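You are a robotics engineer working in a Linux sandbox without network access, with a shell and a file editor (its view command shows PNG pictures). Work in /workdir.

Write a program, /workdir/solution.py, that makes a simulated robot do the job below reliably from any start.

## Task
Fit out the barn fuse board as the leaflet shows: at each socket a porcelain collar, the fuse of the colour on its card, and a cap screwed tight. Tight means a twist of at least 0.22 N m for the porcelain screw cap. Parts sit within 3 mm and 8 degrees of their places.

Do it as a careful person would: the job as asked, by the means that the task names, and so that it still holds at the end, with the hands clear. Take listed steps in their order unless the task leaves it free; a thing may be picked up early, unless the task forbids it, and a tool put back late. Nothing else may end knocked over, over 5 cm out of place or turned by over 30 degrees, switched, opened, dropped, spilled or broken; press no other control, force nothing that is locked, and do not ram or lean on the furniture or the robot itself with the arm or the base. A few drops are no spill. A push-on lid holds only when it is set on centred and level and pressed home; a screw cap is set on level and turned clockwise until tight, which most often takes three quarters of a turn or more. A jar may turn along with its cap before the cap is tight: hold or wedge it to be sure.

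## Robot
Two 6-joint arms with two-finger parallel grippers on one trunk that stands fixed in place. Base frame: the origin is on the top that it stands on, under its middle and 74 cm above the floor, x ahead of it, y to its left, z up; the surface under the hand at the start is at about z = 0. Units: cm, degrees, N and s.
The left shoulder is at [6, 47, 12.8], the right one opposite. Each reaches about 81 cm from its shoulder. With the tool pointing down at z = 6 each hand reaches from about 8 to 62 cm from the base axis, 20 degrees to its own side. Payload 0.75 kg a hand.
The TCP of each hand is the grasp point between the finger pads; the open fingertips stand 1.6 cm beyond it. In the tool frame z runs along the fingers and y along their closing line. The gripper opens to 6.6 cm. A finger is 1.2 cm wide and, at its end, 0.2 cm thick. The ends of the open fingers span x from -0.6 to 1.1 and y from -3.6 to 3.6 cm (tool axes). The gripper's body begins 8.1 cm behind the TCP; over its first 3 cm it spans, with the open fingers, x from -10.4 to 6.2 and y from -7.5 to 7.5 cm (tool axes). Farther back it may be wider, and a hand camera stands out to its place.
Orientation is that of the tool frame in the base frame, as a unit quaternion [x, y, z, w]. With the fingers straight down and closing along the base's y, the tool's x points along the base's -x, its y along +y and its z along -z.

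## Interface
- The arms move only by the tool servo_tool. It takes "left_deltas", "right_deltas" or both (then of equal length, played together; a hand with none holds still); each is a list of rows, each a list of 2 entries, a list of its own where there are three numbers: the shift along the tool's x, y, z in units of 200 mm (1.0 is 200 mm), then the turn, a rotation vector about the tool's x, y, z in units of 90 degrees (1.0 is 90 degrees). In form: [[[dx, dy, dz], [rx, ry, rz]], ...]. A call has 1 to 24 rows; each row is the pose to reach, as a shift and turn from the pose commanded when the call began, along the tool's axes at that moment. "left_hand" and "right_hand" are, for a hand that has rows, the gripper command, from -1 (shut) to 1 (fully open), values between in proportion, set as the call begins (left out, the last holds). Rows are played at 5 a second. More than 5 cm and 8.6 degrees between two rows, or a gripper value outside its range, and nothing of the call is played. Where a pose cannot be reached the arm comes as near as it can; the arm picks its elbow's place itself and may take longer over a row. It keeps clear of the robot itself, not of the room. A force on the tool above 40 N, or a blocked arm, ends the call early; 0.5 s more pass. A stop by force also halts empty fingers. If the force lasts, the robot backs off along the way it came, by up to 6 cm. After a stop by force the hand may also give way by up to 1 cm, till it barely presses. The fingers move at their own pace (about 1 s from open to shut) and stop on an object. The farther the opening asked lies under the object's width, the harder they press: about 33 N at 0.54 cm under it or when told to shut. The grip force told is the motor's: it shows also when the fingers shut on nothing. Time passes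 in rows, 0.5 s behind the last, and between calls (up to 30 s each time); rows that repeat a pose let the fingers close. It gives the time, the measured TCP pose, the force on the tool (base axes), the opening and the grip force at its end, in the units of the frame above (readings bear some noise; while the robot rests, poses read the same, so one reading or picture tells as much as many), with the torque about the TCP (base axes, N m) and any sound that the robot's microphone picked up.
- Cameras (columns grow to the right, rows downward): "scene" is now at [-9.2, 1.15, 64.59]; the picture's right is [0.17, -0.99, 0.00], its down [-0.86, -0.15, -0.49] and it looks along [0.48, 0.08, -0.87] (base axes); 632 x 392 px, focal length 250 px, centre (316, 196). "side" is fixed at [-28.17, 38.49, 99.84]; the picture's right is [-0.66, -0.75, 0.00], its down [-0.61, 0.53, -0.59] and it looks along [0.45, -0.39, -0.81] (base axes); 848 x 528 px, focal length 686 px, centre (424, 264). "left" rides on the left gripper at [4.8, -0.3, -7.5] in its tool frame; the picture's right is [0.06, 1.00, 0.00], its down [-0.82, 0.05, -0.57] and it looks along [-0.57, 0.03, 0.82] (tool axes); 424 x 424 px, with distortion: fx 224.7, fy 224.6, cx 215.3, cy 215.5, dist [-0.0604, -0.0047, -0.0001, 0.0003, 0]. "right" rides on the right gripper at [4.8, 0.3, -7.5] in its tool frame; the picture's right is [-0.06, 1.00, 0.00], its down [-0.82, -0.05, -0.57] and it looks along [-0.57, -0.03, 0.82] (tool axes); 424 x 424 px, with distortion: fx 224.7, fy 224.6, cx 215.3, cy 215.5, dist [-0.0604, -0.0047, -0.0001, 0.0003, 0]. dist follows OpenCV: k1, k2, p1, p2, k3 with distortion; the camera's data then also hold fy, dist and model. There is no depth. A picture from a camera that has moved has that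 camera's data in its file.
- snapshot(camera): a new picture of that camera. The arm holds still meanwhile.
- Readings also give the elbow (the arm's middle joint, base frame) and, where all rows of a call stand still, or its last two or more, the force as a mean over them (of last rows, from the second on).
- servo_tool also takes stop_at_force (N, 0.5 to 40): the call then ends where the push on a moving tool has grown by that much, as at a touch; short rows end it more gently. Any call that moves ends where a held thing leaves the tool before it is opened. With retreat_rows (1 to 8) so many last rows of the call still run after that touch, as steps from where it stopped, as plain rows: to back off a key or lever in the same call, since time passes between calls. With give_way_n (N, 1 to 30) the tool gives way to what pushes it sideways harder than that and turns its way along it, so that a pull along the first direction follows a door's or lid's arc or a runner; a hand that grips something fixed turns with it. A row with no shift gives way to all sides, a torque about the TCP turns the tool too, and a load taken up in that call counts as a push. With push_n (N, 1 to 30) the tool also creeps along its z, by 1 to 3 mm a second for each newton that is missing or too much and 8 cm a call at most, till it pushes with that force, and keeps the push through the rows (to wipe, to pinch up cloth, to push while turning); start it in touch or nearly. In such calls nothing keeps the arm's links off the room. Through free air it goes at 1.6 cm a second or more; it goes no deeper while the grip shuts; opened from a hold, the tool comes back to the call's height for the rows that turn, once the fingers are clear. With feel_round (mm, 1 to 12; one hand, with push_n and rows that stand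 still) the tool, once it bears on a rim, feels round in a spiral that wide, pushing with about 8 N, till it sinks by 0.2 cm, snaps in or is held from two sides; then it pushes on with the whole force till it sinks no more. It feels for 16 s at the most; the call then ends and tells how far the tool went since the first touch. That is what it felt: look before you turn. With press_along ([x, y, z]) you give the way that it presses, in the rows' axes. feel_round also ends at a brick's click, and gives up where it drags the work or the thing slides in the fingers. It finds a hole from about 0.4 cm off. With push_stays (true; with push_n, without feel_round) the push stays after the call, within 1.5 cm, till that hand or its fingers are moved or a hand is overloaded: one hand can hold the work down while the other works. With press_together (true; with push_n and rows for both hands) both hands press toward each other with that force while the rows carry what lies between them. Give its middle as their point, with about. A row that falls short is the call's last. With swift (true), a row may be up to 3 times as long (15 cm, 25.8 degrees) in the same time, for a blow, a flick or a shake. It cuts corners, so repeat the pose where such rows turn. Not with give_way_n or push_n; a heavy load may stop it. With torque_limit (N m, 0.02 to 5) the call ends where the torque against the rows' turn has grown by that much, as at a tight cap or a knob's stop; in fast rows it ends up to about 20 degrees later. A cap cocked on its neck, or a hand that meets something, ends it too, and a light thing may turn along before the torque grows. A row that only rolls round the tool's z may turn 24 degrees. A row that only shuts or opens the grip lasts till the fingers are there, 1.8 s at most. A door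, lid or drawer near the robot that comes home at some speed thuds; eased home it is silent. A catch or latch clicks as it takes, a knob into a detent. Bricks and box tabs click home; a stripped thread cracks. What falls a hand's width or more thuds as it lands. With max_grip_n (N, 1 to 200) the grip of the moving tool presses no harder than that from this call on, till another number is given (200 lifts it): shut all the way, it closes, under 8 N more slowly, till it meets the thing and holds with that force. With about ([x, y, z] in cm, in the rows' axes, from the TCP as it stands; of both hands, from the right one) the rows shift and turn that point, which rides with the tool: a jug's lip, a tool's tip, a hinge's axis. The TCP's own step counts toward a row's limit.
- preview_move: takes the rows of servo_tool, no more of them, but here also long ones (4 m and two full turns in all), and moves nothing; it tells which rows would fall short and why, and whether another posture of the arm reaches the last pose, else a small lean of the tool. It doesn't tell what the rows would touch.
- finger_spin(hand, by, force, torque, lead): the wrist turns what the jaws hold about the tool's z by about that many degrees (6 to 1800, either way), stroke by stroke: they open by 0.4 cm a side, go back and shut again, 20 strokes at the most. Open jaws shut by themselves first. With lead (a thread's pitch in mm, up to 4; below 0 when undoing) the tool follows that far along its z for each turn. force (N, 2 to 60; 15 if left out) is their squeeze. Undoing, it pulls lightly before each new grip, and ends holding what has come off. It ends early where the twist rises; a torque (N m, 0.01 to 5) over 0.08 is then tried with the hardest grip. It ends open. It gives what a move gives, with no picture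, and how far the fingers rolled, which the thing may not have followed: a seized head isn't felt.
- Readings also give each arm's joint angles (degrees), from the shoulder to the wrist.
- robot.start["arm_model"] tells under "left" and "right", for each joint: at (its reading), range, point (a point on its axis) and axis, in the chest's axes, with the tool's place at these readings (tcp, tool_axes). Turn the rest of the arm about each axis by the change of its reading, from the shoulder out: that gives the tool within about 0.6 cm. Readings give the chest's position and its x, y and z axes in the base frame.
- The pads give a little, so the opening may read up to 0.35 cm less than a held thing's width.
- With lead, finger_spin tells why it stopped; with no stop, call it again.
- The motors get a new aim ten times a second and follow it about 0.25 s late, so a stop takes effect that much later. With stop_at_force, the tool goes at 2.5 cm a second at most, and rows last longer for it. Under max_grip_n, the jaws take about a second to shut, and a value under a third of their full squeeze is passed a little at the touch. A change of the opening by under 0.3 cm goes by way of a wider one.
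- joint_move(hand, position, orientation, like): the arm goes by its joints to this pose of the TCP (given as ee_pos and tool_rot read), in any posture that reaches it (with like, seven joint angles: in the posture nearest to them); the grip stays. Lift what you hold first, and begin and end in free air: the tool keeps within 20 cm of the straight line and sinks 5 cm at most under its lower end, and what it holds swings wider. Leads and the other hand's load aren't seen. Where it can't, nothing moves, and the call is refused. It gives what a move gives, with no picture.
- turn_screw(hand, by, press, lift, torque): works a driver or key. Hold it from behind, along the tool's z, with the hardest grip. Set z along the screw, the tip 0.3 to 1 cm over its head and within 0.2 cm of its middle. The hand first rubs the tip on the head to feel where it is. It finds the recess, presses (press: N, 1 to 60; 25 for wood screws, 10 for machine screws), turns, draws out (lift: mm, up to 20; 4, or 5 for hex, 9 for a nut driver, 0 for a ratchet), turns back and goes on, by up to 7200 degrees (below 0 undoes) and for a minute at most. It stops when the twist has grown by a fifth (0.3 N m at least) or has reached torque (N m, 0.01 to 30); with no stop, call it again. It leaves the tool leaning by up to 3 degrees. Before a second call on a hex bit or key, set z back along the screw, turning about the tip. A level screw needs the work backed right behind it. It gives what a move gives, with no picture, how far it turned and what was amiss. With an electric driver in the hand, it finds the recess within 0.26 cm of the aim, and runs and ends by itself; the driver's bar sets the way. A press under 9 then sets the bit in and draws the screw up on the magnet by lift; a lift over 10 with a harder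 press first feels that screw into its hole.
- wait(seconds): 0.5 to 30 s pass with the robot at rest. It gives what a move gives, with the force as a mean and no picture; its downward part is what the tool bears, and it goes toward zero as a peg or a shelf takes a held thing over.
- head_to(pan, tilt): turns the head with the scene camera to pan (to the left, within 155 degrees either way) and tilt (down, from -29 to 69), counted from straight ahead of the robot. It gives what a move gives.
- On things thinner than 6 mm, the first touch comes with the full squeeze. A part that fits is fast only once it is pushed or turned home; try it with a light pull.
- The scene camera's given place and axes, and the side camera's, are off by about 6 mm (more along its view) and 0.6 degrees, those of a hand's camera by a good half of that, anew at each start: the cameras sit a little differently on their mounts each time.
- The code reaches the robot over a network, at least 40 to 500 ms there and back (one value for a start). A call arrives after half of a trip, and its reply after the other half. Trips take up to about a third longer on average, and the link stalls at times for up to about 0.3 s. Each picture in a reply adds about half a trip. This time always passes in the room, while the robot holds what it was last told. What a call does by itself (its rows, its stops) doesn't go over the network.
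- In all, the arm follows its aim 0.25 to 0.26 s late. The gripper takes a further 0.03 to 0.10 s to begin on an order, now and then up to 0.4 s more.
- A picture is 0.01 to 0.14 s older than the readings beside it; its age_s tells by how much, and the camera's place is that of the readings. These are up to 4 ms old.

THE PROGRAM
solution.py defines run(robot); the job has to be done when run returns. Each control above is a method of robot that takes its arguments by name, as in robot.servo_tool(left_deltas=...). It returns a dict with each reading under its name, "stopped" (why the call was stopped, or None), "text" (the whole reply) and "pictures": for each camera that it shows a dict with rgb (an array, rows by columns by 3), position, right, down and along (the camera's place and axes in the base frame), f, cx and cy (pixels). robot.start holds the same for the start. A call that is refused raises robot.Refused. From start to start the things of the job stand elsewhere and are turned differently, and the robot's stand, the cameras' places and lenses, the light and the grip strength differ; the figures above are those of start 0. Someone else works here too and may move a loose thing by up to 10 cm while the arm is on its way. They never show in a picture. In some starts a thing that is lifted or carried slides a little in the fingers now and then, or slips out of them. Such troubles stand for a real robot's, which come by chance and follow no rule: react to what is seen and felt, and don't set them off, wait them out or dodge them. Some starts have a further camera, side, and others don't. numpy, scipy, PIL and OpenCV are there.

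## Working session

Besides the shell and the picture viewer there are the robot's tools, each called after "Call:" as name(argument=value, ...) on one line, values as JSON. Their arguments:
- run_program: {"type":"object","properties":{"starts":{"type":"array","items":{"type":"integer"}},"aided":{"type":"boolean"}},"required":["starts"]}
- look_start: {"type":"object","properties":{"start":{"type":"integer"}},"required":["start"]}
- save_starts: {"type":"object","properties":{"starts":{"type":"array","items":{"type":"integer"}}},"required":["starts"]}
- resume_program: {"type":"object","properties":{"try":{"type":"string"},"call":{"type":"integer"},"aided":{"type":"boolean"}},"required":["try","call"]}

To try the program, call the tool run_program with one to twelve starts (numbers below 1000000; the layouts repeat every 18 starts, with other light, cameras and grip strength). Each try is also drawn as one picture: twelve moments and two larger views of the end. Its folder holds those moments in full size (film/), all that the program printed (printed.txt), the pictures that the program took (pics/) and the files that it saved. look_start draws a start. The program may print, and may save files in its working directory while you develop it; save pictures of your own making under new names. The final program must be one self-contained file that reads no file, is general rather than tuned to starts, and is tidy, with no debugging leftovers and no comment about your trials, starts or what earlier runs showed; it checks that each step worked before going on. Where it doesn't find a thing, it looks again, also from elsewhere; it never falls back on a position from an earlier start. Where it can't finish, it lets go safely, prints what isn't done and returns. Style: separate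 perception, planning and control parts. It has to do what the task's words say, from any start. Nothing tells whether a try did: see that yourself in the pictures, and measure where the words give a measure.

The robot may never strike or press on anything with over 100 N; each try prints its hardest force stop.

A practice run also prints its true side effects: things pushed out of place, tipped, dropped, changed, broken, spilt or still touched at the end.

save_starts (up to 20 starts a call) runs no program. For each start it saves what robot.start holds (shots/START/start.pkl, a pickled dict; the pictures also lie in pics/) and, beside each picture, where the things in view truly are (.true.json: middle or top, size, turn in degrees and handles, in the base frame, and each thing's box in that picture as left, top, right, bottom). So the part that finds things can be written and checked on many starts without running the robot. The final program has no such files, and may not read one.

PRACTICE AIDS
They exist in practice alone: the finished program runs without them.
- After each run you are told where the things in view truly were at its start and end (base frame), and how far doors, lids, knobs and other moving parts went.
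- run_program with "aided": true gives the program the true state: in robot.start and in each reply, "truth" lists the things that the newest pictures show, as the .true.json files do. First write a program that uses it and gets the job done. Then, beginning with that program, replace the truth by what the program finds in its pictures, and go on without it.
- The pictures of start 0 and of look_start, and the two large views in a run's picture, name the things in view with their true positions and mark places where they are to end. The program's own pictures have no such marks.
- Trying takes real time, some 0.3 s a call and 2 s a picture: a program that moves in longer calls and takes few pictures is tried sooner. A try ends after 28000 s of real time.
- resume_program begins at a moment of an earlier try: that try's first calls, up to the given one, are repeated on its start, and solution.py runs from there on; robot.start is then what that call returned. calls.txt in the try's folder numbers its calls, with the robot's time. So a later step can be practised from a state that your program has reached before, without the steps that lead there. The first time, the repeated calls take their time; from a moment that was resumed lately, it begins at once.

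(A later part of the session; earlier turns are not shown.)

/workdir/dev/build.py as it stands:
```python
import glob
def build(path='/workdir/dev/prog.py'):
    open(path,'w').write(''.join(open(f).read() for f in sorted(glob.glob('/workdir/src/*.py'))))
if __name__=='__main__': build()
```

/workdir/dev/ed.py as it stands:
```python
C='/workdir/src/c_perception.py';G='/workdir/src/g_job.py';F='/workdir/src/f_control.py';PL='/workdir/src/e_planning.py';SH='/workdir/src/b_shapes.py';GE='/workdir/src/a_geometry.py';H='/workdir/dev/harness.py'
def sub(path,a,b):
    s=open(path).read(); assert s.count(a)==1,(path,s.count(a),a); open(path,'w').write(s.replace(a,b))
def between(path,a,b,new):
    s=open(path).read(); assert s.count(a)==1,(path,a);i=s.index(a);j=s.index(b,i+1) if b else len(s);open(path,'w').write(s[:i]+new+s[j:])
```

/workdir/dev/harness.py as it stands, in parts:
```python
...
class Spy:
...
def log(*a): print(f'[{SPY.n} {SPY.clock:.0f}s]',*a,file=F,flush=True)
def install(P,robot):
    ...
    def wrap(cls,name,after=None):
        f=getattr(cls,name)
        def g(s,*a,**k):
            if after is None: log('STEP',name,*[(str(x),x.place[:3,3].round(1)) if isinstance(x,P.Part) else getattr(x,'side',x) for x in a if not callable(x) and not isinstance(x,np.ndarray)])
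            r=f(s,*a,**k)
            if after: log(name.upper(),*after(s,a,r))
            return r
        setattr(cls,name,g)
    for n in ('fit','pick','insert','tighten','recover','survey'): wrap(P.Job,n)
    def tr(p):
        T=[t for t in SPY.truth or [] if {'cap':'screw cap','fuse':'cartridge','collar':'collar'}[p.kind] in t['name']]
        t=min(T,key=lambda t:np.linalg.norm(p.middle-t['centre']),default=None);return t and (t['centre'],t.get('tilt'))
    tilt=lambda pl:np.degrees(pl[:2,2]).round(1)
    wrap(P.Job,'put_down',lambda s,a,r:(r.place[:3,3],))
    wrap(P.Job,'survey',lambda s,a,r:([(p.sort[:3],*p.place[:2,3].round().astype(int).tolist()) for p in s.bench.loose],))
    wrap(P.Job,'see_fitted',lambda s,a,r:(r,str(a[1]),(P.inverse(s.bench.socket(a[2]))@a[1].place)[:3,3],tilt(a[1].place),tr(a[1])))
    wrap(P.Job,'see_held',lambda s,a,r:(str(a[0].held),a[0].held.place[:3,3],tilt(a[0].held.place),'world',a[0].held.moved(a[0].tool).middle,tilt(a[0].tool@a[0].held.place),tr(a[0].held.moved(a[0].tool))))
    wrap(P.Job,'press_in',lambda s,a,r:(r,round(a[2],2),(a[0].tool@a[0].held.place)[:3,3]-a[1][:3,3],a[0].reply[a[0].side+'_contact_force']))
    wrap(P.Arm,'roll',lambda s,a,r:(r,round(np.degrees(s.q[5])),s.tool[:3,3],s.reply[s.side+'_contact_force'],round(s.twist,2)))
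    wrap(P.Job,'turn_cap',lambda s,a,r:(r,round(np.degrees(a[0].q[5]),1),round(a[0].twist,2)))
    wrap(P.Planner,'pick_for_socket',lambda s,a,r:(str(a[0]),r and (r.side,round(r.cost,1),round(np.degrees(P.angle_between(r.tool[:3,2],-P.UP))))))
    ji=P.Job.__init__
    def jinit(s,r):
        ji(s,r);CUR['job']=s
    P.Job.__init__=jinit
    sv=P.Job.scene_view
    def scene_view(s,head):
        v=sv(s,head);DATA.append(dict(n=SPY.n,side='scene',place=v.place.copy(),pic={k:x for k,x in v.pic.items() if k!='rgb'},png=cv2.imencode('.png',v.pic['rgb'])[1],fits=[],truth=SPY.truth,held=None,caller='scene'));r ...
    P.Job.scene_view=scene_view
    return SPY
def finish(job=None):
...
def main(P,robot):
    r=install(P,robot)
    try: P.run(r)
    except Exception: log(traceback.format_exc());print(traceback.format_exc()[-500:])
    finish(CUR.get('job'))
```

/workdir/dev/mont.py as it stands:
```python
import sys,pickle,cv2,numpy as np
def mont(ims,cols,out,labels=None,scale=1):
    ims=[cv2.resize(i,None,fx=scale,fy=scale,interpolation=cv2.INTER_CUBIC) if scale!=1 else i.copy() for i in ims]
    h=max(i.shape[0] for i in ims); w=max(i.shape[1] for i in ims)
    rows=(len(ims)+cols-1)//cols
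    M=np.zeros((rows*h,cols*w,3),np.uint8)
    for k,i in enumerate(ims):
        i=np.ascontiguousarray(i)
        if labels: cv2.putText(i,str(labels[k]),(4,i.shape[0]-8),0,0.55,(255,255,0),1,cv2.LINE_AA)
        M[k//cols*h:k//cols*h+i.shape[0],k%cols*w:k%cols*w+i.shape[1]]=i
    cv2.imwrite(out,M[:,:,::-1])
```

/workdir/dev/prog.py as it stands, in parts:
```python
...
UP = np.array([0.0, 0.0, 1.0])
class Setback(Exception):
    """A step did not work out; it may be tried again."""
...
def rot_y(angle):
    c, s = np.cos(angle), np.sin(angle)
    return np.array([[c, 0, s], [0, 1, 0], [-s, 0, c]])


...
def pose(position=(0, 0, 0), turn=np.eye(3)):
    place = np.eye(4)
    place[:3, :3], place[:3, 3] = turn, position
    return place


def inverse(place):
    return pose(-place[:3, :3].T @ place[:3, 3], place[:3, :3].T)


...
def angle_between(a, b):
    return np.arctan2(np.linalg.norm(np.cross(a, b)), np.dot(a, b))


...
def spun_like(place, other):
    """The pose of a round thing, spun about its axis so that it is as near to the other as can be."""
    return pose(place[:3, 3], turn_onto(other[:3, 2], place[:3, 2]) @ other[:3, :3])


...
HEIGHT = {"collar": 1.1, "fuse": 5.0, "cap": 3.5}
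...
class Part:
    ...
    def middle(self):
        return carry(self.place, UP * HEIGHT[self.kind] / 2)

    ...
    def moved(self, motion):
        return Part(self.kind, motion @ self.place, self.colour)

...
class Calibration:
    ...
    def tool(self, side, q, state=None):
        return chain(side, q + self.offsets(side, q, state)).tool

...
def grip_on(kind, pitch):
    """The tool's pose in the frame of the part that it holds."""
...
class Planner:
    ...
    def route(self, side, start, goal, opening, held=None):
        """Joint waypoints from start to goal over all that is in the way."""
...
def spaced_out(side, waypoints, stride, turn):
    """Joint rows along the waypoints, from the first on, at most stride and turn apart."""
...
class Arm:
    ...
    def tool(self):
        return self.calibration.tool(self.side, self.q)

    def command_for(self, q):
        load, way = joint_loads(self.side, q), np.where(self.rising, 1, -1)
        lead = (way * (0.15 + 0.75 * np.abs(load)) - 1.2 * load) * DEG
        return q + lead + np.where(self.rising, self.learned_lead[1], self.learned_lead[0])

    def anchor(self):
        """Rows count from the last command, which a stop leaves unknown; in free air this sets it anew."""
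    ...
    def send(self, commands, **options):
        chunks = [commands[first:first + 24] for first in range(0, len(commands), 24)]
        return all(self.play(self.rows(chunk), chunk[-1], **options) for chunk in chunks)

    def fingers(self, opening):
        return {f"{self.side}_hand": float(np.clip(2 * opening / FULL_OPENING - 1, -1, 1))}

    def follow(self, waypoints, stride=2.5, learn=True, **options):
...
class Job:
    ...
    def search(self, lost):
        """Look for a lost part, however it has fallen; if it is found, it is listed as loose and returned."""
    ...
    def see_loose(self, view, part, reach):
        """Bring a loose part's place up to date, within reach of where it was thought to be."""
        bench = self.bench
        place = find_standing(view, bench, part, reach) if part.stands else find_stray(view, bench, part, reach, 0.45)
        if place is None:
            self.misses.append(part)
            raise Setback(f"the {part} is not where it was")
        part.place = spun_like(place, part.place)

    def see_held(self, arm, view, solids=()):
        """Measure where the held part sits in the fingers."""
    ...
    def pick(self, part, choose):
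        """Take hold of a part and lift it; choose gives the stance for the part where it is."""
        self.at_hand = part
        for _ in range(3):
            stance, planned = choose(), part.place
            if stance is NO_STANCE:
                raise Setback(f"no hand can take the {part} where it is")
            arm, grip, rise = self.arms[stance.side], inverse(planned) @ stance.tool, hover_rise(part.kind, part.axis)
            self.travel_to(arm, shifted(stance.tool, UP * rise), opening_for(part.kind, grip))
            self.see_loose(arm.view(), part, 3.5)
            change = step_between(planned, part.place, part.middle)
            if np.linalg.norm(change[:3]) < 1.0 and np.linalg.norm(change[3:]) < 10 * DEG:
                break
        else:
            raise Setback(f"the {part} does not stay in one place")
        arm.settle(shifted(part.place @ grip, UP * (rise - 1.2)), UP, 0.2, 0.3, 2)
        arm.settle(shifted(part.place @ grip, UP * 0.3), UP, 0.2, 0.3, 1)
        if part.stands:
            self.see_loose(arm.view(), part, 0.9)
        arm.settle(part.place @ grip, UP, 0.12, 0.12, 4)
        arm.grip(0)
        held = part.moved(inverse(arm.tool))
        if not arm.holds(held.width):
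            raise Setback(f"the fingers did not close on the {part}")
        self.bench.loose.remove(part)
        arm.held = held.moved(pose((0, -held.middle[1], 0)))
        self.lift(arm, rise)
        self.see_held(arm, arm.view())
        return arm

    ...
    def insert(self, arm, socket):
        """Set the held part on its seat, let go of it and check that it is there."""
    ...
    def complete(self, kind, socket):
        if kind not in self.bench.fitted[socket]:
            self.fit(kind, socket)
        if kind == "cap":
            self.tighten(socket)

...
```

```bash
cd /workdir/dev && cat > p6.py <<'E'
from ed import *
sub(G,'''        held = part.moved(inverse(arm.tool))
        if not''','''        held = Part(part.kind, spun_like(inverse(arm.tool) @ part.place, inverse(grip_on(part.kind, 0))), part.colour)
        if not''')
sub(G,'''        part.place = spun_like(place, part.place)

''','''        if part.kind == "collar" and place[:3, 2] @ part.axis < -0.5:      # a collar is the same either way round
            place = place @ pose(UP * HEIGHT["collar"], rot_y(np.pi))
        part.place = spun_like(place, part.place)

''')
between(H,"    sv=P.Job.scene_view","    return SPY",'''    hv=P.Job.head_views
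    def head_views(s):
        for v in hv(s):
            DATA.append(dict(n=SPY.n,side='scene',place=v.place.copy(),pic={k:x for k,x in v.pic.items() if k!='rgb'},png=cv2.imencode('.png',v.pic['rgb'])[1],fits=[],truth=SPY.truth,held=None,caller='scene'));yield v
    P.Job.head_views=head_views
    wrap(P.Job,'search',lambda s,a,r:(str(a[0]),a[0].middle,'->',r and (r.middle,r.axis,tr(r))))
    wrap(P.Job,'see_loose',lambda s,a,r:(str(a[1]),a[1].middle,a[1].axis,tr(a[1])))
    wrap(P.Planner,'way_to_socket',lambda s,a,r:(str(a[0]),a[0].middle.round(1),round(r[0],1),None if r[1] is None else (r[1][:3,3].round(1),r[1][:3,2])))
    wrap(P.Planner,'pick_for_place',lambda s,a,r:(str(a[0]),r.side,round(r.cost,1),r.side and (round(np.degrees(P.angle_between(r.tool[:3,2],-P.UP))),'pitch',round(np.degrees(P.angle_between(r.tool[:3,2],-a[0].axis))),'ends',abs(r.tool[:3,1]@a[0].axis)>.7)))
''')
sub(H,"(str(a[0]),r and (r.side,","(str(a[0]),r.side and (r.side,")
sub(H,"for n in ('fit','pick','insert','tighten','recover','survey')","for n in ('fit','pick','insert','tighten','recover','search','survey')")
sub(H,"log('STEP',name,*[(str(x),x.place[:3,3].round(1))","log('STEP',name,*[(str(x),x.middle.round(1))")
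E
python p6.py && python build.py && cat > e6.py <<'E'
"""development only: the whole job, with parts let fall on purpose"""
import sys; sys.path.insert(0,'/workdir/dev')
import prog as P, harness as H, numpy as np
CHANCE={'collar':.5,'fuse':.8,'cap':.8}
def run(robot):
    rng=np.random.default_rng(int(robot.start['pictures']['scene']['rgb'].sum()));H.MAXSB=30
    travel=P.Job.travel;complete=P.Job.complete;S={'key':None,'drop':False}
    def comp(s,kind,socket):
        if S['key']!=(kind,socket): S.update(key=(kind,socket),drop=rng.random()<CHANCE[kind])
        return complete(s,kind,socket)
    def trav(s,arm,q,opening=None):
        if arm.held and S['drop'] and q is not None:
            S['drop']=False;arm.anchor()
            way=P.spaced_out(arm.side,[arm.q.copy()]+s.planner.route(arm.side,arm.q,q,arm.opening,arm.held),2.5,5.5*P.DEG)
            k=int(rng.integers(2,len(way)))
            arm.follow(way[1:max(2,k-3)],learn=False)
            at=arm.held.moved(arm.tool).middle
            arm.send([arm.command_for(x) for x in way[max(2,k-3):k]+[way[k]]*3],**arm.fingers(min(6.6,arm.opening+1.2)))
            H.log('DROP',str(arm.held),k,len(way),at.round(1));arm.sent,arm.sent_is_known=arm.q.copy(),False
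            raise P.Setback('dropped on purpose')
        return travel(s,arm,q,opening)
    P.Job.travel=trav;P.Job.complete=comp
    H.main(P,robot)
E
cp e6.py ../solution.py
```

```text
(no output)
```

Call:
run_program(starts=[18,19,20,21], aided=true)

```text
start 18: the program ran to its end; ended at 2724 s after 1057 calls; force stops 2, the hardest at 62 N; side effects: none; picture: runs/018_start18/film.png
truly, at the start (base frame, cm): porcelain collar middle [22.1, 27.5, 0.6], turned 155.0 degrees; green fuse cartridge middle [29.3, 35.2, 2.5], turned -118.0 degrees; porcelain collar middle [29.4, 48.4, 0.6], turned -122.0 degrees; blue fuse cartridge middle [6.2, 15.4, 2.5], turned 2.0 degrees; porcelain collar middle [34.4, 25.3, 0.6], turned -100.0 degrees; red fuse cartridge middle [29.2, -13.0, 2.5], turned 155.0 degrees; porcelain collar middle [47.6, 31.0, 0.6], turned 138.0 degrees; yellow fuse cartridge middle [12.7, -1.3, 2.5], turned -42.0 degrees; porcelain screw cap middle [16.3, -18.1, 1.7], turned -143.0 degrees; porcelain screw cap middle [8.7, -26.5, 1.7], turned -92.0 degrees; porcelain screw cap middle [24.0, -20.0, 1.7], turned 73.0 degrees; porcelain screw cap middle [16.6, -34.0, 1.7], turned 83.0 degrees
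truly, at the end (base frame, cm): porcelain collar middle [25.0, 1.3, 4.8], turned 151.0 degrees; green fuse cartridge middle [25.0, 16.1, 4.7], turned -59.0 degrees; porcelain collar middle [25.0, 8.7, 4.8], turned -144.0 degrees; blue fuse cartridge middle [25.0, 8.7, 4.7], turned 33.0 degrees; porcelain collar middle [25.1, 16.1, 4.8], turned -75.0 degrees; red fuse cartridge middle [25.1, 1.3, 4.7], turned 118.0 degrees; porcelain collar middle [25.0, -6.0, 4.8], turned 132.0 degrees; yellow fuse cartridge middle [25.0, -6.1, 4.7], turned -73.0 degrees; porcelain screw cap middle [25.0, 16.1, 5.9], turned 92.0 degrees; porcelain screw cap middle [25.0, 1.3, 5.9], turned -77.0 degrees; porcelain screw cap middle [25.0, 8.7, 5.9], turned -97.0 degrees; porcelain screw cap middle [25.0, -6.1, 5.9], turned 15.0 degrees; fuse block middle [11.5, 18.0, 1.1], turned -90.0 degrees
Setback: dropped on purpose.
Setback: dropped on purpose.
Setback: the left arm was stopped: stopped in row 6 (left hand): the force on the tool passed its limit at 62 N (the readings are from after the stop); the commanded pose is now the measured one.
Setback: no hand can take the collar where it is.
Setback: dropped on purpose.
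Setback: dropped on purpose.
Setback: dropped on purpose.
Setback: dropped on purpose.
Setback: dropped on purpose.
Setback: the right arm was stopped: stopped in row 18 (right hand): the force on the tool passed its limit at 40 N (the readings are from after the stop); the commanded pose is now the measured one.
Setback: the cap is not where it was.
Setback: the cap is not where it was.
Setback: the cap is not seen in the fingers.
Setback: dropped on purpose.
All four sockets are fitted out and their caps are tight.

start 19: the program ran to its end; ended at 1857 s after 762 calls; force stops 0; side effects: none; picture: runs/018_start19/film.png
truly, at the start (base frame, cm): porcelain collar middle [34.8, 22.5, 0.6], turned 89.0 degrees; green fuse cartridge middle [46.2, -17.7, 2.5], turned 149.0 degrees; porcelain collar middle [45.5, 28.0, 0.6], turned 123.0 degrees; blue fuse cartridge middle [14.9, 13.8, 2.5], turned -47.0 degrees; porcelain collar middle [51.2, 9.8, 0.6], turned 145.0 degrees; red fuse cartridge middle [52.8, -7.1, 2.5], turned -143.0 degrees; porcelain collar middle [59.7, 38.1, 0.6], turned 62.0 degrees; yellow fuse cartridge middle [21.4, -4.4, 2.5], turned 124.0 degrees; porcelain screw cap middle [17.3, -17.2, 1.7], turned 44.0 degrees; porcelain screw cap middle [24.0, -23.7, 1.7], turned -45.0 degrees; porcelain screw cap middle [35.7, -24.8, 1.7], turned 26.0 degrees; porcelain screw cap middle [30.7, -39.1, 1.7], turned 23.0 degrees; fuse block middle [26.5, 13.0, 1.1], turned -90.0 degrees; fuse board leaflet middle [68.3, 6.0, 13.3], turned -88.0 degrees
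truly, at the end (base frame, cm): porcelain collar middle [40.0, 3.6, 4.8], turned 107.0 degrees; green fuse cartridge middle [56.4, 2.1, 1.1], turned 89.0 degrees; porcelain collar middle [40.0, -3.8, 4.8], turned 93.0 degrees; blue fuse cartridge middle [40.0, 3.7, 4.7], turned 101.0 degrees; porcelain collar middle [40.1, -11.1, 4.8], turned 135.0 degrees; red fuse cartridge middle [40.0, -3.7, 4.7], turned 175.0 degrees; porcelain collar middle [40.0, 11.0, 4.8], turned 20.0 degrees; yellow fuse cartridge middle [40.0, -11.1, 4.7], turned 14.0 degrees; porcelain screw cap middle [18.5, -17.5, 1.7], turned 42.0 degrees; porcelain screw cap middle [40.0, -3.7, 5.9], turned -117.0 degrees; porcelain screw cap middle [40.0, 3.7, 5.9], turned -24.0 degrees; porcelain screw cap middle [40.0, -11.1, 5.9], turned -139.0 degrees; fuse block middle [26.5, 13.0, 1.1], turned -90.0 degrees
Setback: dropped on purpose.
Setback: dropped on purpose.
Setback: dropped on purpose.
Setback: no hand can take the green fuse where it is.
Setback: no hand can take the green fuse where it is.
Setback: no hand can take the green fuse where it is.
Setback: no hand can take the green fuse where it is.
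Setback: no hand can take the green fuse where it is.
Setback: no hand can take the green fuse where it is.
Setback: dropped on purpose.
Setback: dropped on purpose.
Setback: dropped on purpose.
Setback: dropped on purpose.
Setback: dropped on purpose.
Not done: the fuse at the green card; the cap at the green card; tightening at the green card

start 20: the program ran to its end; ended at 2037 s after 921 calls; force stops 0; side effects: none; picture: runs/018_start20/film.png
truly, at the start (base frame, cm): porcelain collar middle [37.2, 28.3, 0.6], turned -66.0 degrees; green fuse cartridge middle [27.0, 31.5, 2.5], turned 170.0 degrees; porcelain collar middle [33.9, 43.2, 0.6], turned 72.0 degrees; blue fuse cartridge middle [10.5, 22.2, 2.5], turned -27.0 degrees; porcelain collar middle [47.2, 31.8, 0.6], turned -77.0 degrees; red fuse cartridge middle [16.4, -4.1, 2.5], turned 148.0 degrees; porcelain collar middle [42.2, 42.7, 0.6], turned 58.0 degrees; yellow fuse cartridge middle [23.7, 0.2, 2.5], turned -174.0 degrees; porcelain screw cap middle [8.4, -3.2, 1.7], turned 107.0 degrees; porcelain screw cap middle [27.6, -34.8, 1.7], turned -55.0 degrees; porcelain screw cap middle [26.2, -15.6, 1.7], turned 60.0 degrees; porcelain screw cap middle [35.9, -28.2, 1.7], turned -177.0 degrees; fuse block middle [21.5, 18.0, 1.1], turned -90.0 degrees; fuse board leaflet middle [63.0, -1.8, 13.3], turned -77.0 degrees
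truly, at the end (base frame, cm): porcelain collar middle [35.0, 16.0, 4.8], turned -94.0 degrees; green fuse cartridge middle [35.0, 16.1, 4.7], turned -145.0 degrees; porcelain collar middle [34.9, 8.7, 4.8], turned 66.0 degrees; blue fuse cartridge middle [35.0, 8.7, 4.7], turned 43.0 degrees; porcelain collar middle [35.0, -6.2, 4.8], turned -87.0 degrees; red fuse cartridge middle [35.0, 1.3, 4.7], turned -111.0 degrees; porcelain collar middle [35.0, 1.2, 4.8], turned 2.0 degrees; yellow fuse cartridge middle [35.0, -6.1, 4.7], turned 100.0 degrees; porcelain screw cap middle [35.0, 16.1, 5.9], turned 1.0 degrees; porcelain screw cap middle [35.0, 1.3, 5.9], turned -92.0 degrees; porcelain screw cap middle [35.0, -6.1, 5.9], turned -6.0 degrees; porcelain screw cap middle [35.0, 8.7, 5.9], turned 173.0 degrees; fuse block middle [21.5, 18.0, 1.1], turned -90.0 degrees
Setback: dropped on purpose.
Setback: dropped on purpose.
Setback: dropped on purpose.
Setback: no hand can take the collar where it is.
Setback: no hand can take the collar where it is.
Setback: no hand can take the collar where it is.
Setback: dropped on purpose.
Setback: dropped on purpose.
Setback: dropped on purpose.
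Setback: the cap is not seen in the fingers.
Setback: dropped on purpose.
Setback: dropped on purpose.
All four sockets are fitted out and their caps are tight.

start 21: the program ran to its end; ended at 2118 s after 943 calls; force stops 0; side effects: none; picture: runs/018_start21/film.png
truly, at the start (base frame, cm): porcelain collar middle [31.5, 34.6, 0.6], turned 92.0 degrees; green fuse cartridge middle [23.0, 0.8, 2.5], turned 6.0 degrees; porcelain collar middle [25.5, 49.9, 0.6], turned 102.0 degrees; blue fuse cartridge middle [48.3, 13.4, 2.5], turned -148.0 degrees; porcelain collar middle [48.3, 21.9, 0.6], turned -19.0 degrees; red fuse cartridge middle [10.7, 5.2, 2.5], turned 119.0 degrees; porcelain collar middle [43.8, 31.5, 0.6], turned -35.0 degrees; yellow fuse cartridge middle [20.8, 40.2, 2.5], turned 163.0 degrees; porcelain screw cap middle [15.6, -9.3, 1.7], turned -117.0 degrees; porcelain screw cap middle [33.6, -24.0, 1.7], turned -59.0 degrees; porcelain screw cap middle [47.9, -17.9, 1.7], turned 89.0 degrees; porcelain screw cap middle [28.5, -32.6, 1.7], turned -43.0 degrees; fuse block middle [21.5, 18.0, 1.1], turned -90.0 degrees; fuse board leaflet middle [65.0, 3.2, 13.3], turned -97.0 degrees
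truly, at the end (base frame, cm): porcelain collar middle [35.1, 1.3, 4.8], turned 90.0 degrees; green fuse cartridge middle [23.8, 4.7, 1.1], turned 91.0 degrees; porcelain collar middle [35.0, 8.7, 4.8], turned 164.0 degrees; blue fuse cartridge middle [35.0, 8.7, 4.7], turned -121.0 degrees; porcelain collar middle [35.0, -6.0, 4.8], turned -40.0 degrees; red fuse cartridge middle [35.0, 1.3, 4.7], turned -135.0 degrees; porcelain collar middle [35.0, 16.1, 4.8], turned -56.0 degrees; yellow fuse cartridge middle [35.0, -6.0, 4.7], turned -156.0 degrees; porcelain screw cap middle [35.0, 8.7, 5.9], turned -47.0 degrees; porcelain screw cap middle [35.0, 1.3, 5.9], turned -89.0 degrees; porcelain screw cap middle [47.9, -17.9, 1.7], turned 89.0 degrees; porcelain screw cap middle [35.0, -6.1, 5.9], turned -133.0 degrees; fuse block middle [21.5, 18.0, 1.1], turned -90.0 degrees
Setback: dropped on purpose.
Setback: the collar is not where it was.
Setback: the collar does not go onto its socket.
Setback: dropped on purpose.
Setback: the yellow fuse is not where it was.
Setback: dropped on purpose.
Setback: dropped on purpose.
Setback: dropped on purpose.
Setback: no hand can take the green fuse where it is.
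Setback: no hand can take the green fuse where it is.
Setback: no hand can take the green fuse where it is.
Setback: no hand can take the green fuse where it is.
Setback: no hand can take the green fuse where it is.
Setback: no hand can take the green fuse where it is.
Setback: dropped on purpose.
Not done: the fuse at the green card; the cap at the green card; tightening at the green card
```

```bash
cd /workdir; cat > dev/ev.py <<'E'
import sys,re
run=sys.argv[1];a,b=(int(sys.argv[2]),int(sys.argv[3])) if len(sys.argv)>2 else (0,10**9);pat=sys.argv[4] if len(sys.argv)>4 else 'DROP|SETBACK|SEARCH|WAY_TO.*\(array|PICK_FOR_PLACE|PUT_DOWN|Traceback'
for l in open(f'/workdir/runs/{run}/log.txt'):
    m=re.match(r'\[(\d+) ',l)
    if m and a<=int(m[1])<=b and re.search(pat,l): print(re.sub(r'np\.\w+|array|\s{2,}',lambda m:' ' if m[0].isspace() else '',l.strip())[:210])
E
python dev/ev.py 018_start18
```

```text
[52 130s] DROP collar 9 32 [47.8 31. 14.9]
[52 130s] SETBACK ('dropped on purpose',) ['g', 'insert', 'travel_to', 'trav']
[57 140s] SEARCH collar [44.57 25.4 19.85] -> (([47.84, 31. , 0.79]), ([-0.53, 0.68, 0.51]), ([47.9, 30.8, 0.6], 0))
[120 260s] DROP collar 12 15 [30.4 15.9 10.5]
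[120 260s] SETBACK ('dropped on purpose',) ['g', 'insert', 'travel_to', 'trav']
[190 487s] SETBACK ('the left arm was stopped: stopped in row 6 (left hand): the force on the tool passed its limit at 62 N (the readings are from after the stop); the commanded pose is now the measured one',) 
[202 519s] SEARCH collar [24.93 8.92 10.31] -> (([32.75, 16.69, 1.75]), ([ 0.71, -0.69, -0.16]), ([33.3, 16.0, 0.6], 180))
[205 528s] WAY_TO_SOCKET collar [32.7 16.7 1.7] 19.3 (([40. , 35.8, 2.4]), ([0.92, 0.38, 0. ]))
[205 528s] PICK_FOR_PLACE collar left 2.3 (18, 'pitch', 90, 'ends', )
[208 546s] PICK_FOR_PLACE collar None inf None
[208 546s] SETBACK ('no hand can take the collar where it is',) ['g', 'fit', 'g', 'pick']
[213 558s] SEARCH collar [33.32 16.2 0.61] -> (([33.18, 16.16, 0.6 ]), ([ 0., -0., 1.]), ([33.3, 16.0, 0.6], 180))
[293 699s] DROP red fuse 7 14 [ 29.2 -12.6 11.1]
[293 699s] SETBACK ('dropped on purpose',) ['g', 'insert', 'travel_to', 'trav']
[298 706s] SEARCH red fuse [28.27 -5.9 12.97] -> (([ 29.3 , -12.54, 2.48]), ([0., 0., 1.]), ([29.2, -12.8, 2.5], 0))
[335 782s] DROP green fuse 11 14 [29.2 27.3 11.5]
[335 782s] SETBACK ('dropped on purpose',) ['g', 'insert', 'travel_to', 'trav']
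[346 812s] SEARCH green fuse [26.33 18.39 11.21] -> (([29.31, 27.17, 2.54]), ([0., 0., 1.]), ([29.4, 27.1, 2.5], 0))
[409 934s] DROP cap 4 21 [ 16.4 -18. 6.5]
[409 934s] SETBACK ('dropped on purpose',) ['g', 'insert', 'travel_to', 'trav']
[420 968s] SEARCH cap [ 17.58 -16.66 11.04] -> (([ 10.5 , -17.6 , 1.74]), ([ 0., 0., -1.]), ([10.3, -17.7, 1.7], 180))
[424 980s] WAY_TO_SOCKET cap [ 10.5 -17.6 1.7] 28.0 (([ 7.6, -11.3, 1.8]), ([-0.92, -0.38, 0. ]))
[424 980s] PICK_FOR_PLACE cap left 11.4 (52, 'pitch', 128, 'ends', )
[442 1034s] PUT_DOWN [ 7.6 -11.28 1.82]
[443 1034s] WAY_TO_SOCKET cap [ 5.9 -12.1 1.7] 13.6 (([ 9., -9., 0.]), ([0., 0., 1.]))
[443 1034s] PICK_FOR_PLACE cap right 10.5 (38, 'pitch', 52, 'ends', )
[462 1090s] PUT_DOWN [ 8.98 -9.04 0.1 ]
[548 1298s] DROP cap 17 18 [27.4 3. 12.4]
[548 1298s] SETBACK ('dropped on purpose',) ['g', 'insert', 'travel_to', 'trav']
[556 1318s] SEARCH cap [25.33 8.8 10.52] -> (([36.42, 8.32, 1.77]), ([-0.26, -0.96, -0. ]), ([36.5, 8.1, 1.8], 91))
[560 1330s] WAY_TO_SOCKET cap [36.4 8.3 1.8] 20.9 (([38.9, 35.3, 1.8]), ([0.92, 0.38, 0. ]))
[560 1330s] PICK_FOR_PLACE cap left 5.1 (15, 'pitch', 90, 'ends', )
[577 1384s] PUT_DOWN [38.77 35.43 1.77]
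[578 1384s] WAY_TO_SOCKET cap [40.6 35.9 1.9] 12.7 (([42. , 40.5, 0. ]), ([0., 0., 1.]))
[578 1384s] PICK_FOR_PLACE cap left 9.7 (38, 'pitch', 52, 'ends', )
[594 1426s] PUT_DOWN [41.96 40.51 0.08]
[678 1626s] DROP cap 18 19 [20.1 -3.6 13.1]
[678 1626s] SETBACK ('dropped on purpose',) ['g', 'insert', 'travel_to', 'trav']
[770 1956s] SETBACK ('the right arm was stopped: stopped in row 18 (right hand): the force on the tool passed its limit at 40 N (the readings are from after the stop); the commanded pose is now the measured one
[778 1975s] SEARCH cap [25.04 1.47 10.38] -> (([-0.7 , -8.9 , 1.57]), ([ 0., -0., -1.]), ([-0.8, -9.0, 1.7], 180))
[782 1988s] WAY_TO_SOCKET cap [-0.7 -8.9 1.6] 28.3 (([ 4.4, -15.7, 1.8]), ([0.92, 0.38, 0. ]))
[782 1988s] PICK_FOR_PLACE cap right 11.4 (52, 'pitch', 128, 'ends', )
[785 2013s] SETBACK ('the cap is not where it was',) ['g', 'pick', 'g', 'see_loose']
[789 2023s] SEARCH cap [-0.7 -8.9 1.57] -> (([-0.55, -8.93, 1.69]), ([ 0., -0., -1.]), ([-0.8, -9.0, 1.7], 180))
[792 2034s] WAY_TO_SOCKET cap [-0.5 -8.9 1.7] 29.0 (([ 4.4, -15.7, 1.8]), ([0.92, 0.38, 0. ]))
[792 2034s] PICK_FOR_PLACE cap right 12.1 (52, 'pitch', 128, 'ends', )
[795 2060s] SETBACK ('the cap is not where it was',) ['g', 'pick', 'g', 'see_loose']
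[800 2072s] SEARCH cap [-0.55 -8.93 1.69] -> (([-0.8 , -8.84, 1.52]), ([ 0., 0., -1.]), ([-0.8, -9.0, 1.7], 180))
[804 2084s] WAY_TO_SOCKET cap [-0.8 -8.8 1.5] 29.6 (([ 4.4, -15.7, 1.8]), ([0.92, 0.38, 0. ]))
[804 2084s] PICK_FOR_PLACE cap right 12.7 (52, 'pitch', 128, 'ends', )
[813 2119s] SETBACK ('the cap is not seen in the fingers',) ['g', 'pick', 'g', 'see_held']
[823 2142s] PUT_DOWN [ 4.42 -15.74 2.03]
[825 2147s] SEARCH cap [ 6.03 -15.06 2.03] -> (([ 6.11, -14.7 , 1.81]), ([0.93, 0.37, 0. ]), ([5.9, -14.8, 1.8], 90))
[829 2159s] WAY_TO_SOCKET cap [ 6.1 -14.7 1.8] 14.1 (([ 6. , -16.5, 0. ]), ([0., 0., 1.]))
[829 2159s] PICK_FOR_PLACE cap right 11.0 (30, 'pitch', 60, 'ends', )
[840 2197s] SETBACK ('the cap is not seen in the fingers',) ['g', 'put_down', 'g', 'see_held']
[845 2206s] PUT_DOWN [ 5.98 -16.45 0.06]
[938 2422s] DROP cap 11 16 [ 21.8 -24.1 13. ]
[938 2422s] SETBACK ('dropped on purpose',) ['g', 'insert', 'travel_to', 'trav']
[943 2429s] SEARCH cap [ 24.33 -14.82 12.77] -> (([ 26.77, -26.86, 1.79]), ([-0., 0., -1.]), ([26.6, -27.1, 1.7], 180))
[946 2440s] WAY_TO_SOCKET cap [ 26.8 -26.9 1.8] 26.5 (([ 33.8, -23.9, 1.8]), ([ 0.38, -0.92, 0. ]))
[946 2440s] PICK_FOR_PLACE cap right 10.4 (52, 'pitch', 128, 'ends', )
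[962 2489s] PUT_DOWN [ 33.78 -23.88 1.85]
[963 2489s] WAY_TO_SOCKET cap [ 34.9 -25.2 1.8] 13.1 (([ 37.5, -28.5, 0. ]), ([0., 0., 1.]))
[963 2489s] PICK_FOR_PLACE cap right 10.0 (38, 'pitch', 52, 'ends', )
[980 2536s] PUT_DOWN [ 37.52 -28.57 0.1 ]/workdir/dev/ev.py:2: SyntaxWarning: invalid escape sequence '\('
  run=sys.argv[1];a,b=(int(sys.argv[2]),int(sys.argv[3])) if len(sys.argv)>2 else (0,10**9);pat=sys.argv[4] if len(sys.argv)>4 else 'DROP|SETBACK|SEARCH|WAY_TO.*\(array|PICK_FOR_PLACE|PUT_DOWN|Traceback'
```

```bash
cd /workdir && sed -i "s/else 'DROP/else r'DROP/" dev/ev.py; python dev/ev.py 018_start18 120 191 'STEP|SURVEY|grip|SEE_|PRESS|REPLY|SETB' | cut -c1-200 | head -70
```

```text
[120 260s] SETBACK ('dropped on purpose',) ['g', 'insert', 'travel_to', 'trav']
[120 260s] STEP recover
[121 263s] grip 0 -> 0.0 23.8
[122 265s] STEP search ('collar', ([24.9, 8.9, 10.3]))
[190 487s] REPLY servo_tool stopped in row 6 (left hand): the force on the tool passed its limit at 62 N (the readings are from after the stop); the commanded pose is now the measured one ["left joint
[190 487s] SETBACK ('the left arm was stopped: stopped in row 6 (left hand): the force on the tool passed its limit at 62 N (the readings are from after the stop); the commanded pose is now the measur
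[190 487s] STEP recover
[191 489s] grip 6.6 -> 6.61 0.1
```

```bash
cd /workdir && python dev/ev.py 018_start18 122 202 'move|REPLY' | cut -c1-330 | cut -d' ' -f1-12 | head -50; grep "REPLY" runs/018_start18/log.txt | grep "passed its" | cut -c1-900; cat > dev/ovs.py <<'E'
import sys,glob,cv2
from mont import mont
run=sys.argv[1];a,b=int(sys.argv[2]),int(sys.argv[3]);n=int(sys.argv[4]) if len(sys.argv)>4 else 6;sc=float(sys.argv[5]) if len(sys.argv)>5 else .55
F=[f for f in sorted(glob.glob(f'/workdir/runs/{run}/ov/*.jpg')) if a<=int(f[-8:-4])<=b][:n]
mont([cv2.resize(cv2.imread(f)[:,:,::-1],None,fx=sc,fy=sc,interpolation=cv2.INTER_AREA) for f in F],min(len(F),int(1500/848/sc)),'/workdir/v/a.png',[f[-8:-4] for f in F])
E
cd dev; python ovs.py 018_start18 122 140 6
```

```text
[122 265s] move l 1.54 to [25. 8.9 13. ] err [
[124 269s] move l 1.06 to [25.3 8.7 14.7] err [ 0.02
[126 274s] move l 15.31 to [10.2 8.6 14.7] err [-0.01 0.02
[128 279s] move l 18.38 to [24.2 -3.5 14.7] err [-0.01 0.03
[130 286s] move l 27.31 to [25.3 23.8 14.7] err [-0.04 -0.04
[132 292s] move l 23.59 to [34.9 2.1 14.7] err [0.11 0.15
[134 298s] move l 26.50 to [10.2 -6.4 14.7] err [-0.11 0.
[136 305s] move l 30.08 to [10.2 23.6 14.7] err [-0.09 -0.05
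[138 311s] move l 21.52 to [25.3 39. 14.7] err [-0.07 0.08
[140 317s] move l 10.91 to [26.9 47.2 21.8] err [ 0.13
[141 321s] move r 26.28 to [ 25.2 -21.4 14.6] err [0.1
[143 327s] move r 26.23 to [ 27.3 -46.5 21.9] err [-0.04
[145 335s] move l 40.49 to [-5. 23.5 14.7] err [ 0.05
[148 344s] move l 40.25 to [26.9 47.2 21.8] err [0.08 0.04
[149 349s] move r 31.28 to [ 10.3 -21.2 14.6] err [-0.03
[151 355s] move r 31.05 to [ 27.3 -46.5 21.9] err [
[152 359s] move l 17.31 to [40.3 39.1 14.7] err [ 0.
[155 370s] move l 45.65 to [-5.2 38.5 14.7] err [ 0.02
[159 386s] move l 60.30 to [55.3 39.1 14.7] err [-0.05 0.19
[161 393s] move l 30.41 to [26.9 47.2 21.8] err [ 0.06
[163 399s] move r 41.71 to [ -4.7 -21. 14.6] err [-0.03
[165 406s] move r 33.43 to [ 25.1 -36.5 14.6] err [0.02
[167 412s] move r 12.56 to [ 27.3 -46.5 21.9] err [
[168 414s] move l 10.21 to [25.2 54.2 14.7] err [ 0.01
[170 420s] move l 10.07 to [26.9 47.2 21.8] err [ 0.01
[171 422s] move r 17.74 to [ 40. -36.5 14.6] err [-0.11
[173 429s] move r 17.77 to [ 27.3 -46.5 21.9] err [
[174 432s] move l 16.70 to [40.2 54.2 14.7] err [ 0.03
[176 438s] move l 16.71 to [26.9 47.2 21.8] err [ 0.04
[177 443s] move r 34.64 to [ -4.7 -35.9 14.6] err [
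[179 451s] move r 34.30 to [ 27.3 -46.5 21.9] err [0.04
[181 458s] move l 33.83 to [-5.5 53.9 14.7] err [-0.07 -0.04
[184 467s] move l 33.77 to [26.9 47.2 21.8] err [ 0.01
[185 471s] move r 30.27 to [ 54.9 -36.5 14.6] err [-0.09
[187 478s] move r 30.22 to [ 27.3 -46.5 21.9] err [
[188 482s] move l 30.07 to [55.2 54.2 14.7] err [-0.1 -0.04
[190 487s] REPLY servo_tool stopped in row 6 (left hand): the force
[192 491s] move l 1.00 to [57.2 51.3 16.1] err [-0.42 -0.05
[195 500s] move l 52.72 to [25.3 8.9 14.7] err [-0.07 -0.03
[197 506s] move l 15.08 to [10.3 8.8 14.7] err [0.06 0.01
[199 512s] move l 18.31 to [24.3 -3.3 14.7] err [ 0.14
[201 519s] move l 27.31 to [25.3 24. 14.7] err [ 0.09
[190 487s] REPLY servo_tool stopped in row 6 (left hand): the force on the tool passed its limit at 62 N (the readings are from after the stop); the commanded pose is now the measured one ["left joints allow a turn about the tool's z of: [130.0, -210.0]", 'stops so far: 1, the hardest at 62 N', 'stopped in row 6 (left hand): the force on the tool passed its limit at 62 N (the readings are from after the stop); the commanded pose is now the measured one']
[770 1956s] REPLY servo_tool stopped in row 18 (right hand): the force on the tool passed its limit at 40 N (the readings are from after the stop); the commanded pose is now the measured one ["right joints allow a turn about the tool's z of: [170.0, -170.0]", 'stops so far: 2, the hardest at 62 N', 'stopped in row 18 (right hand): the force on the tool passed its limit at 40 N (the readings are from after the stop); the commanded pose is now the measured one']
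```

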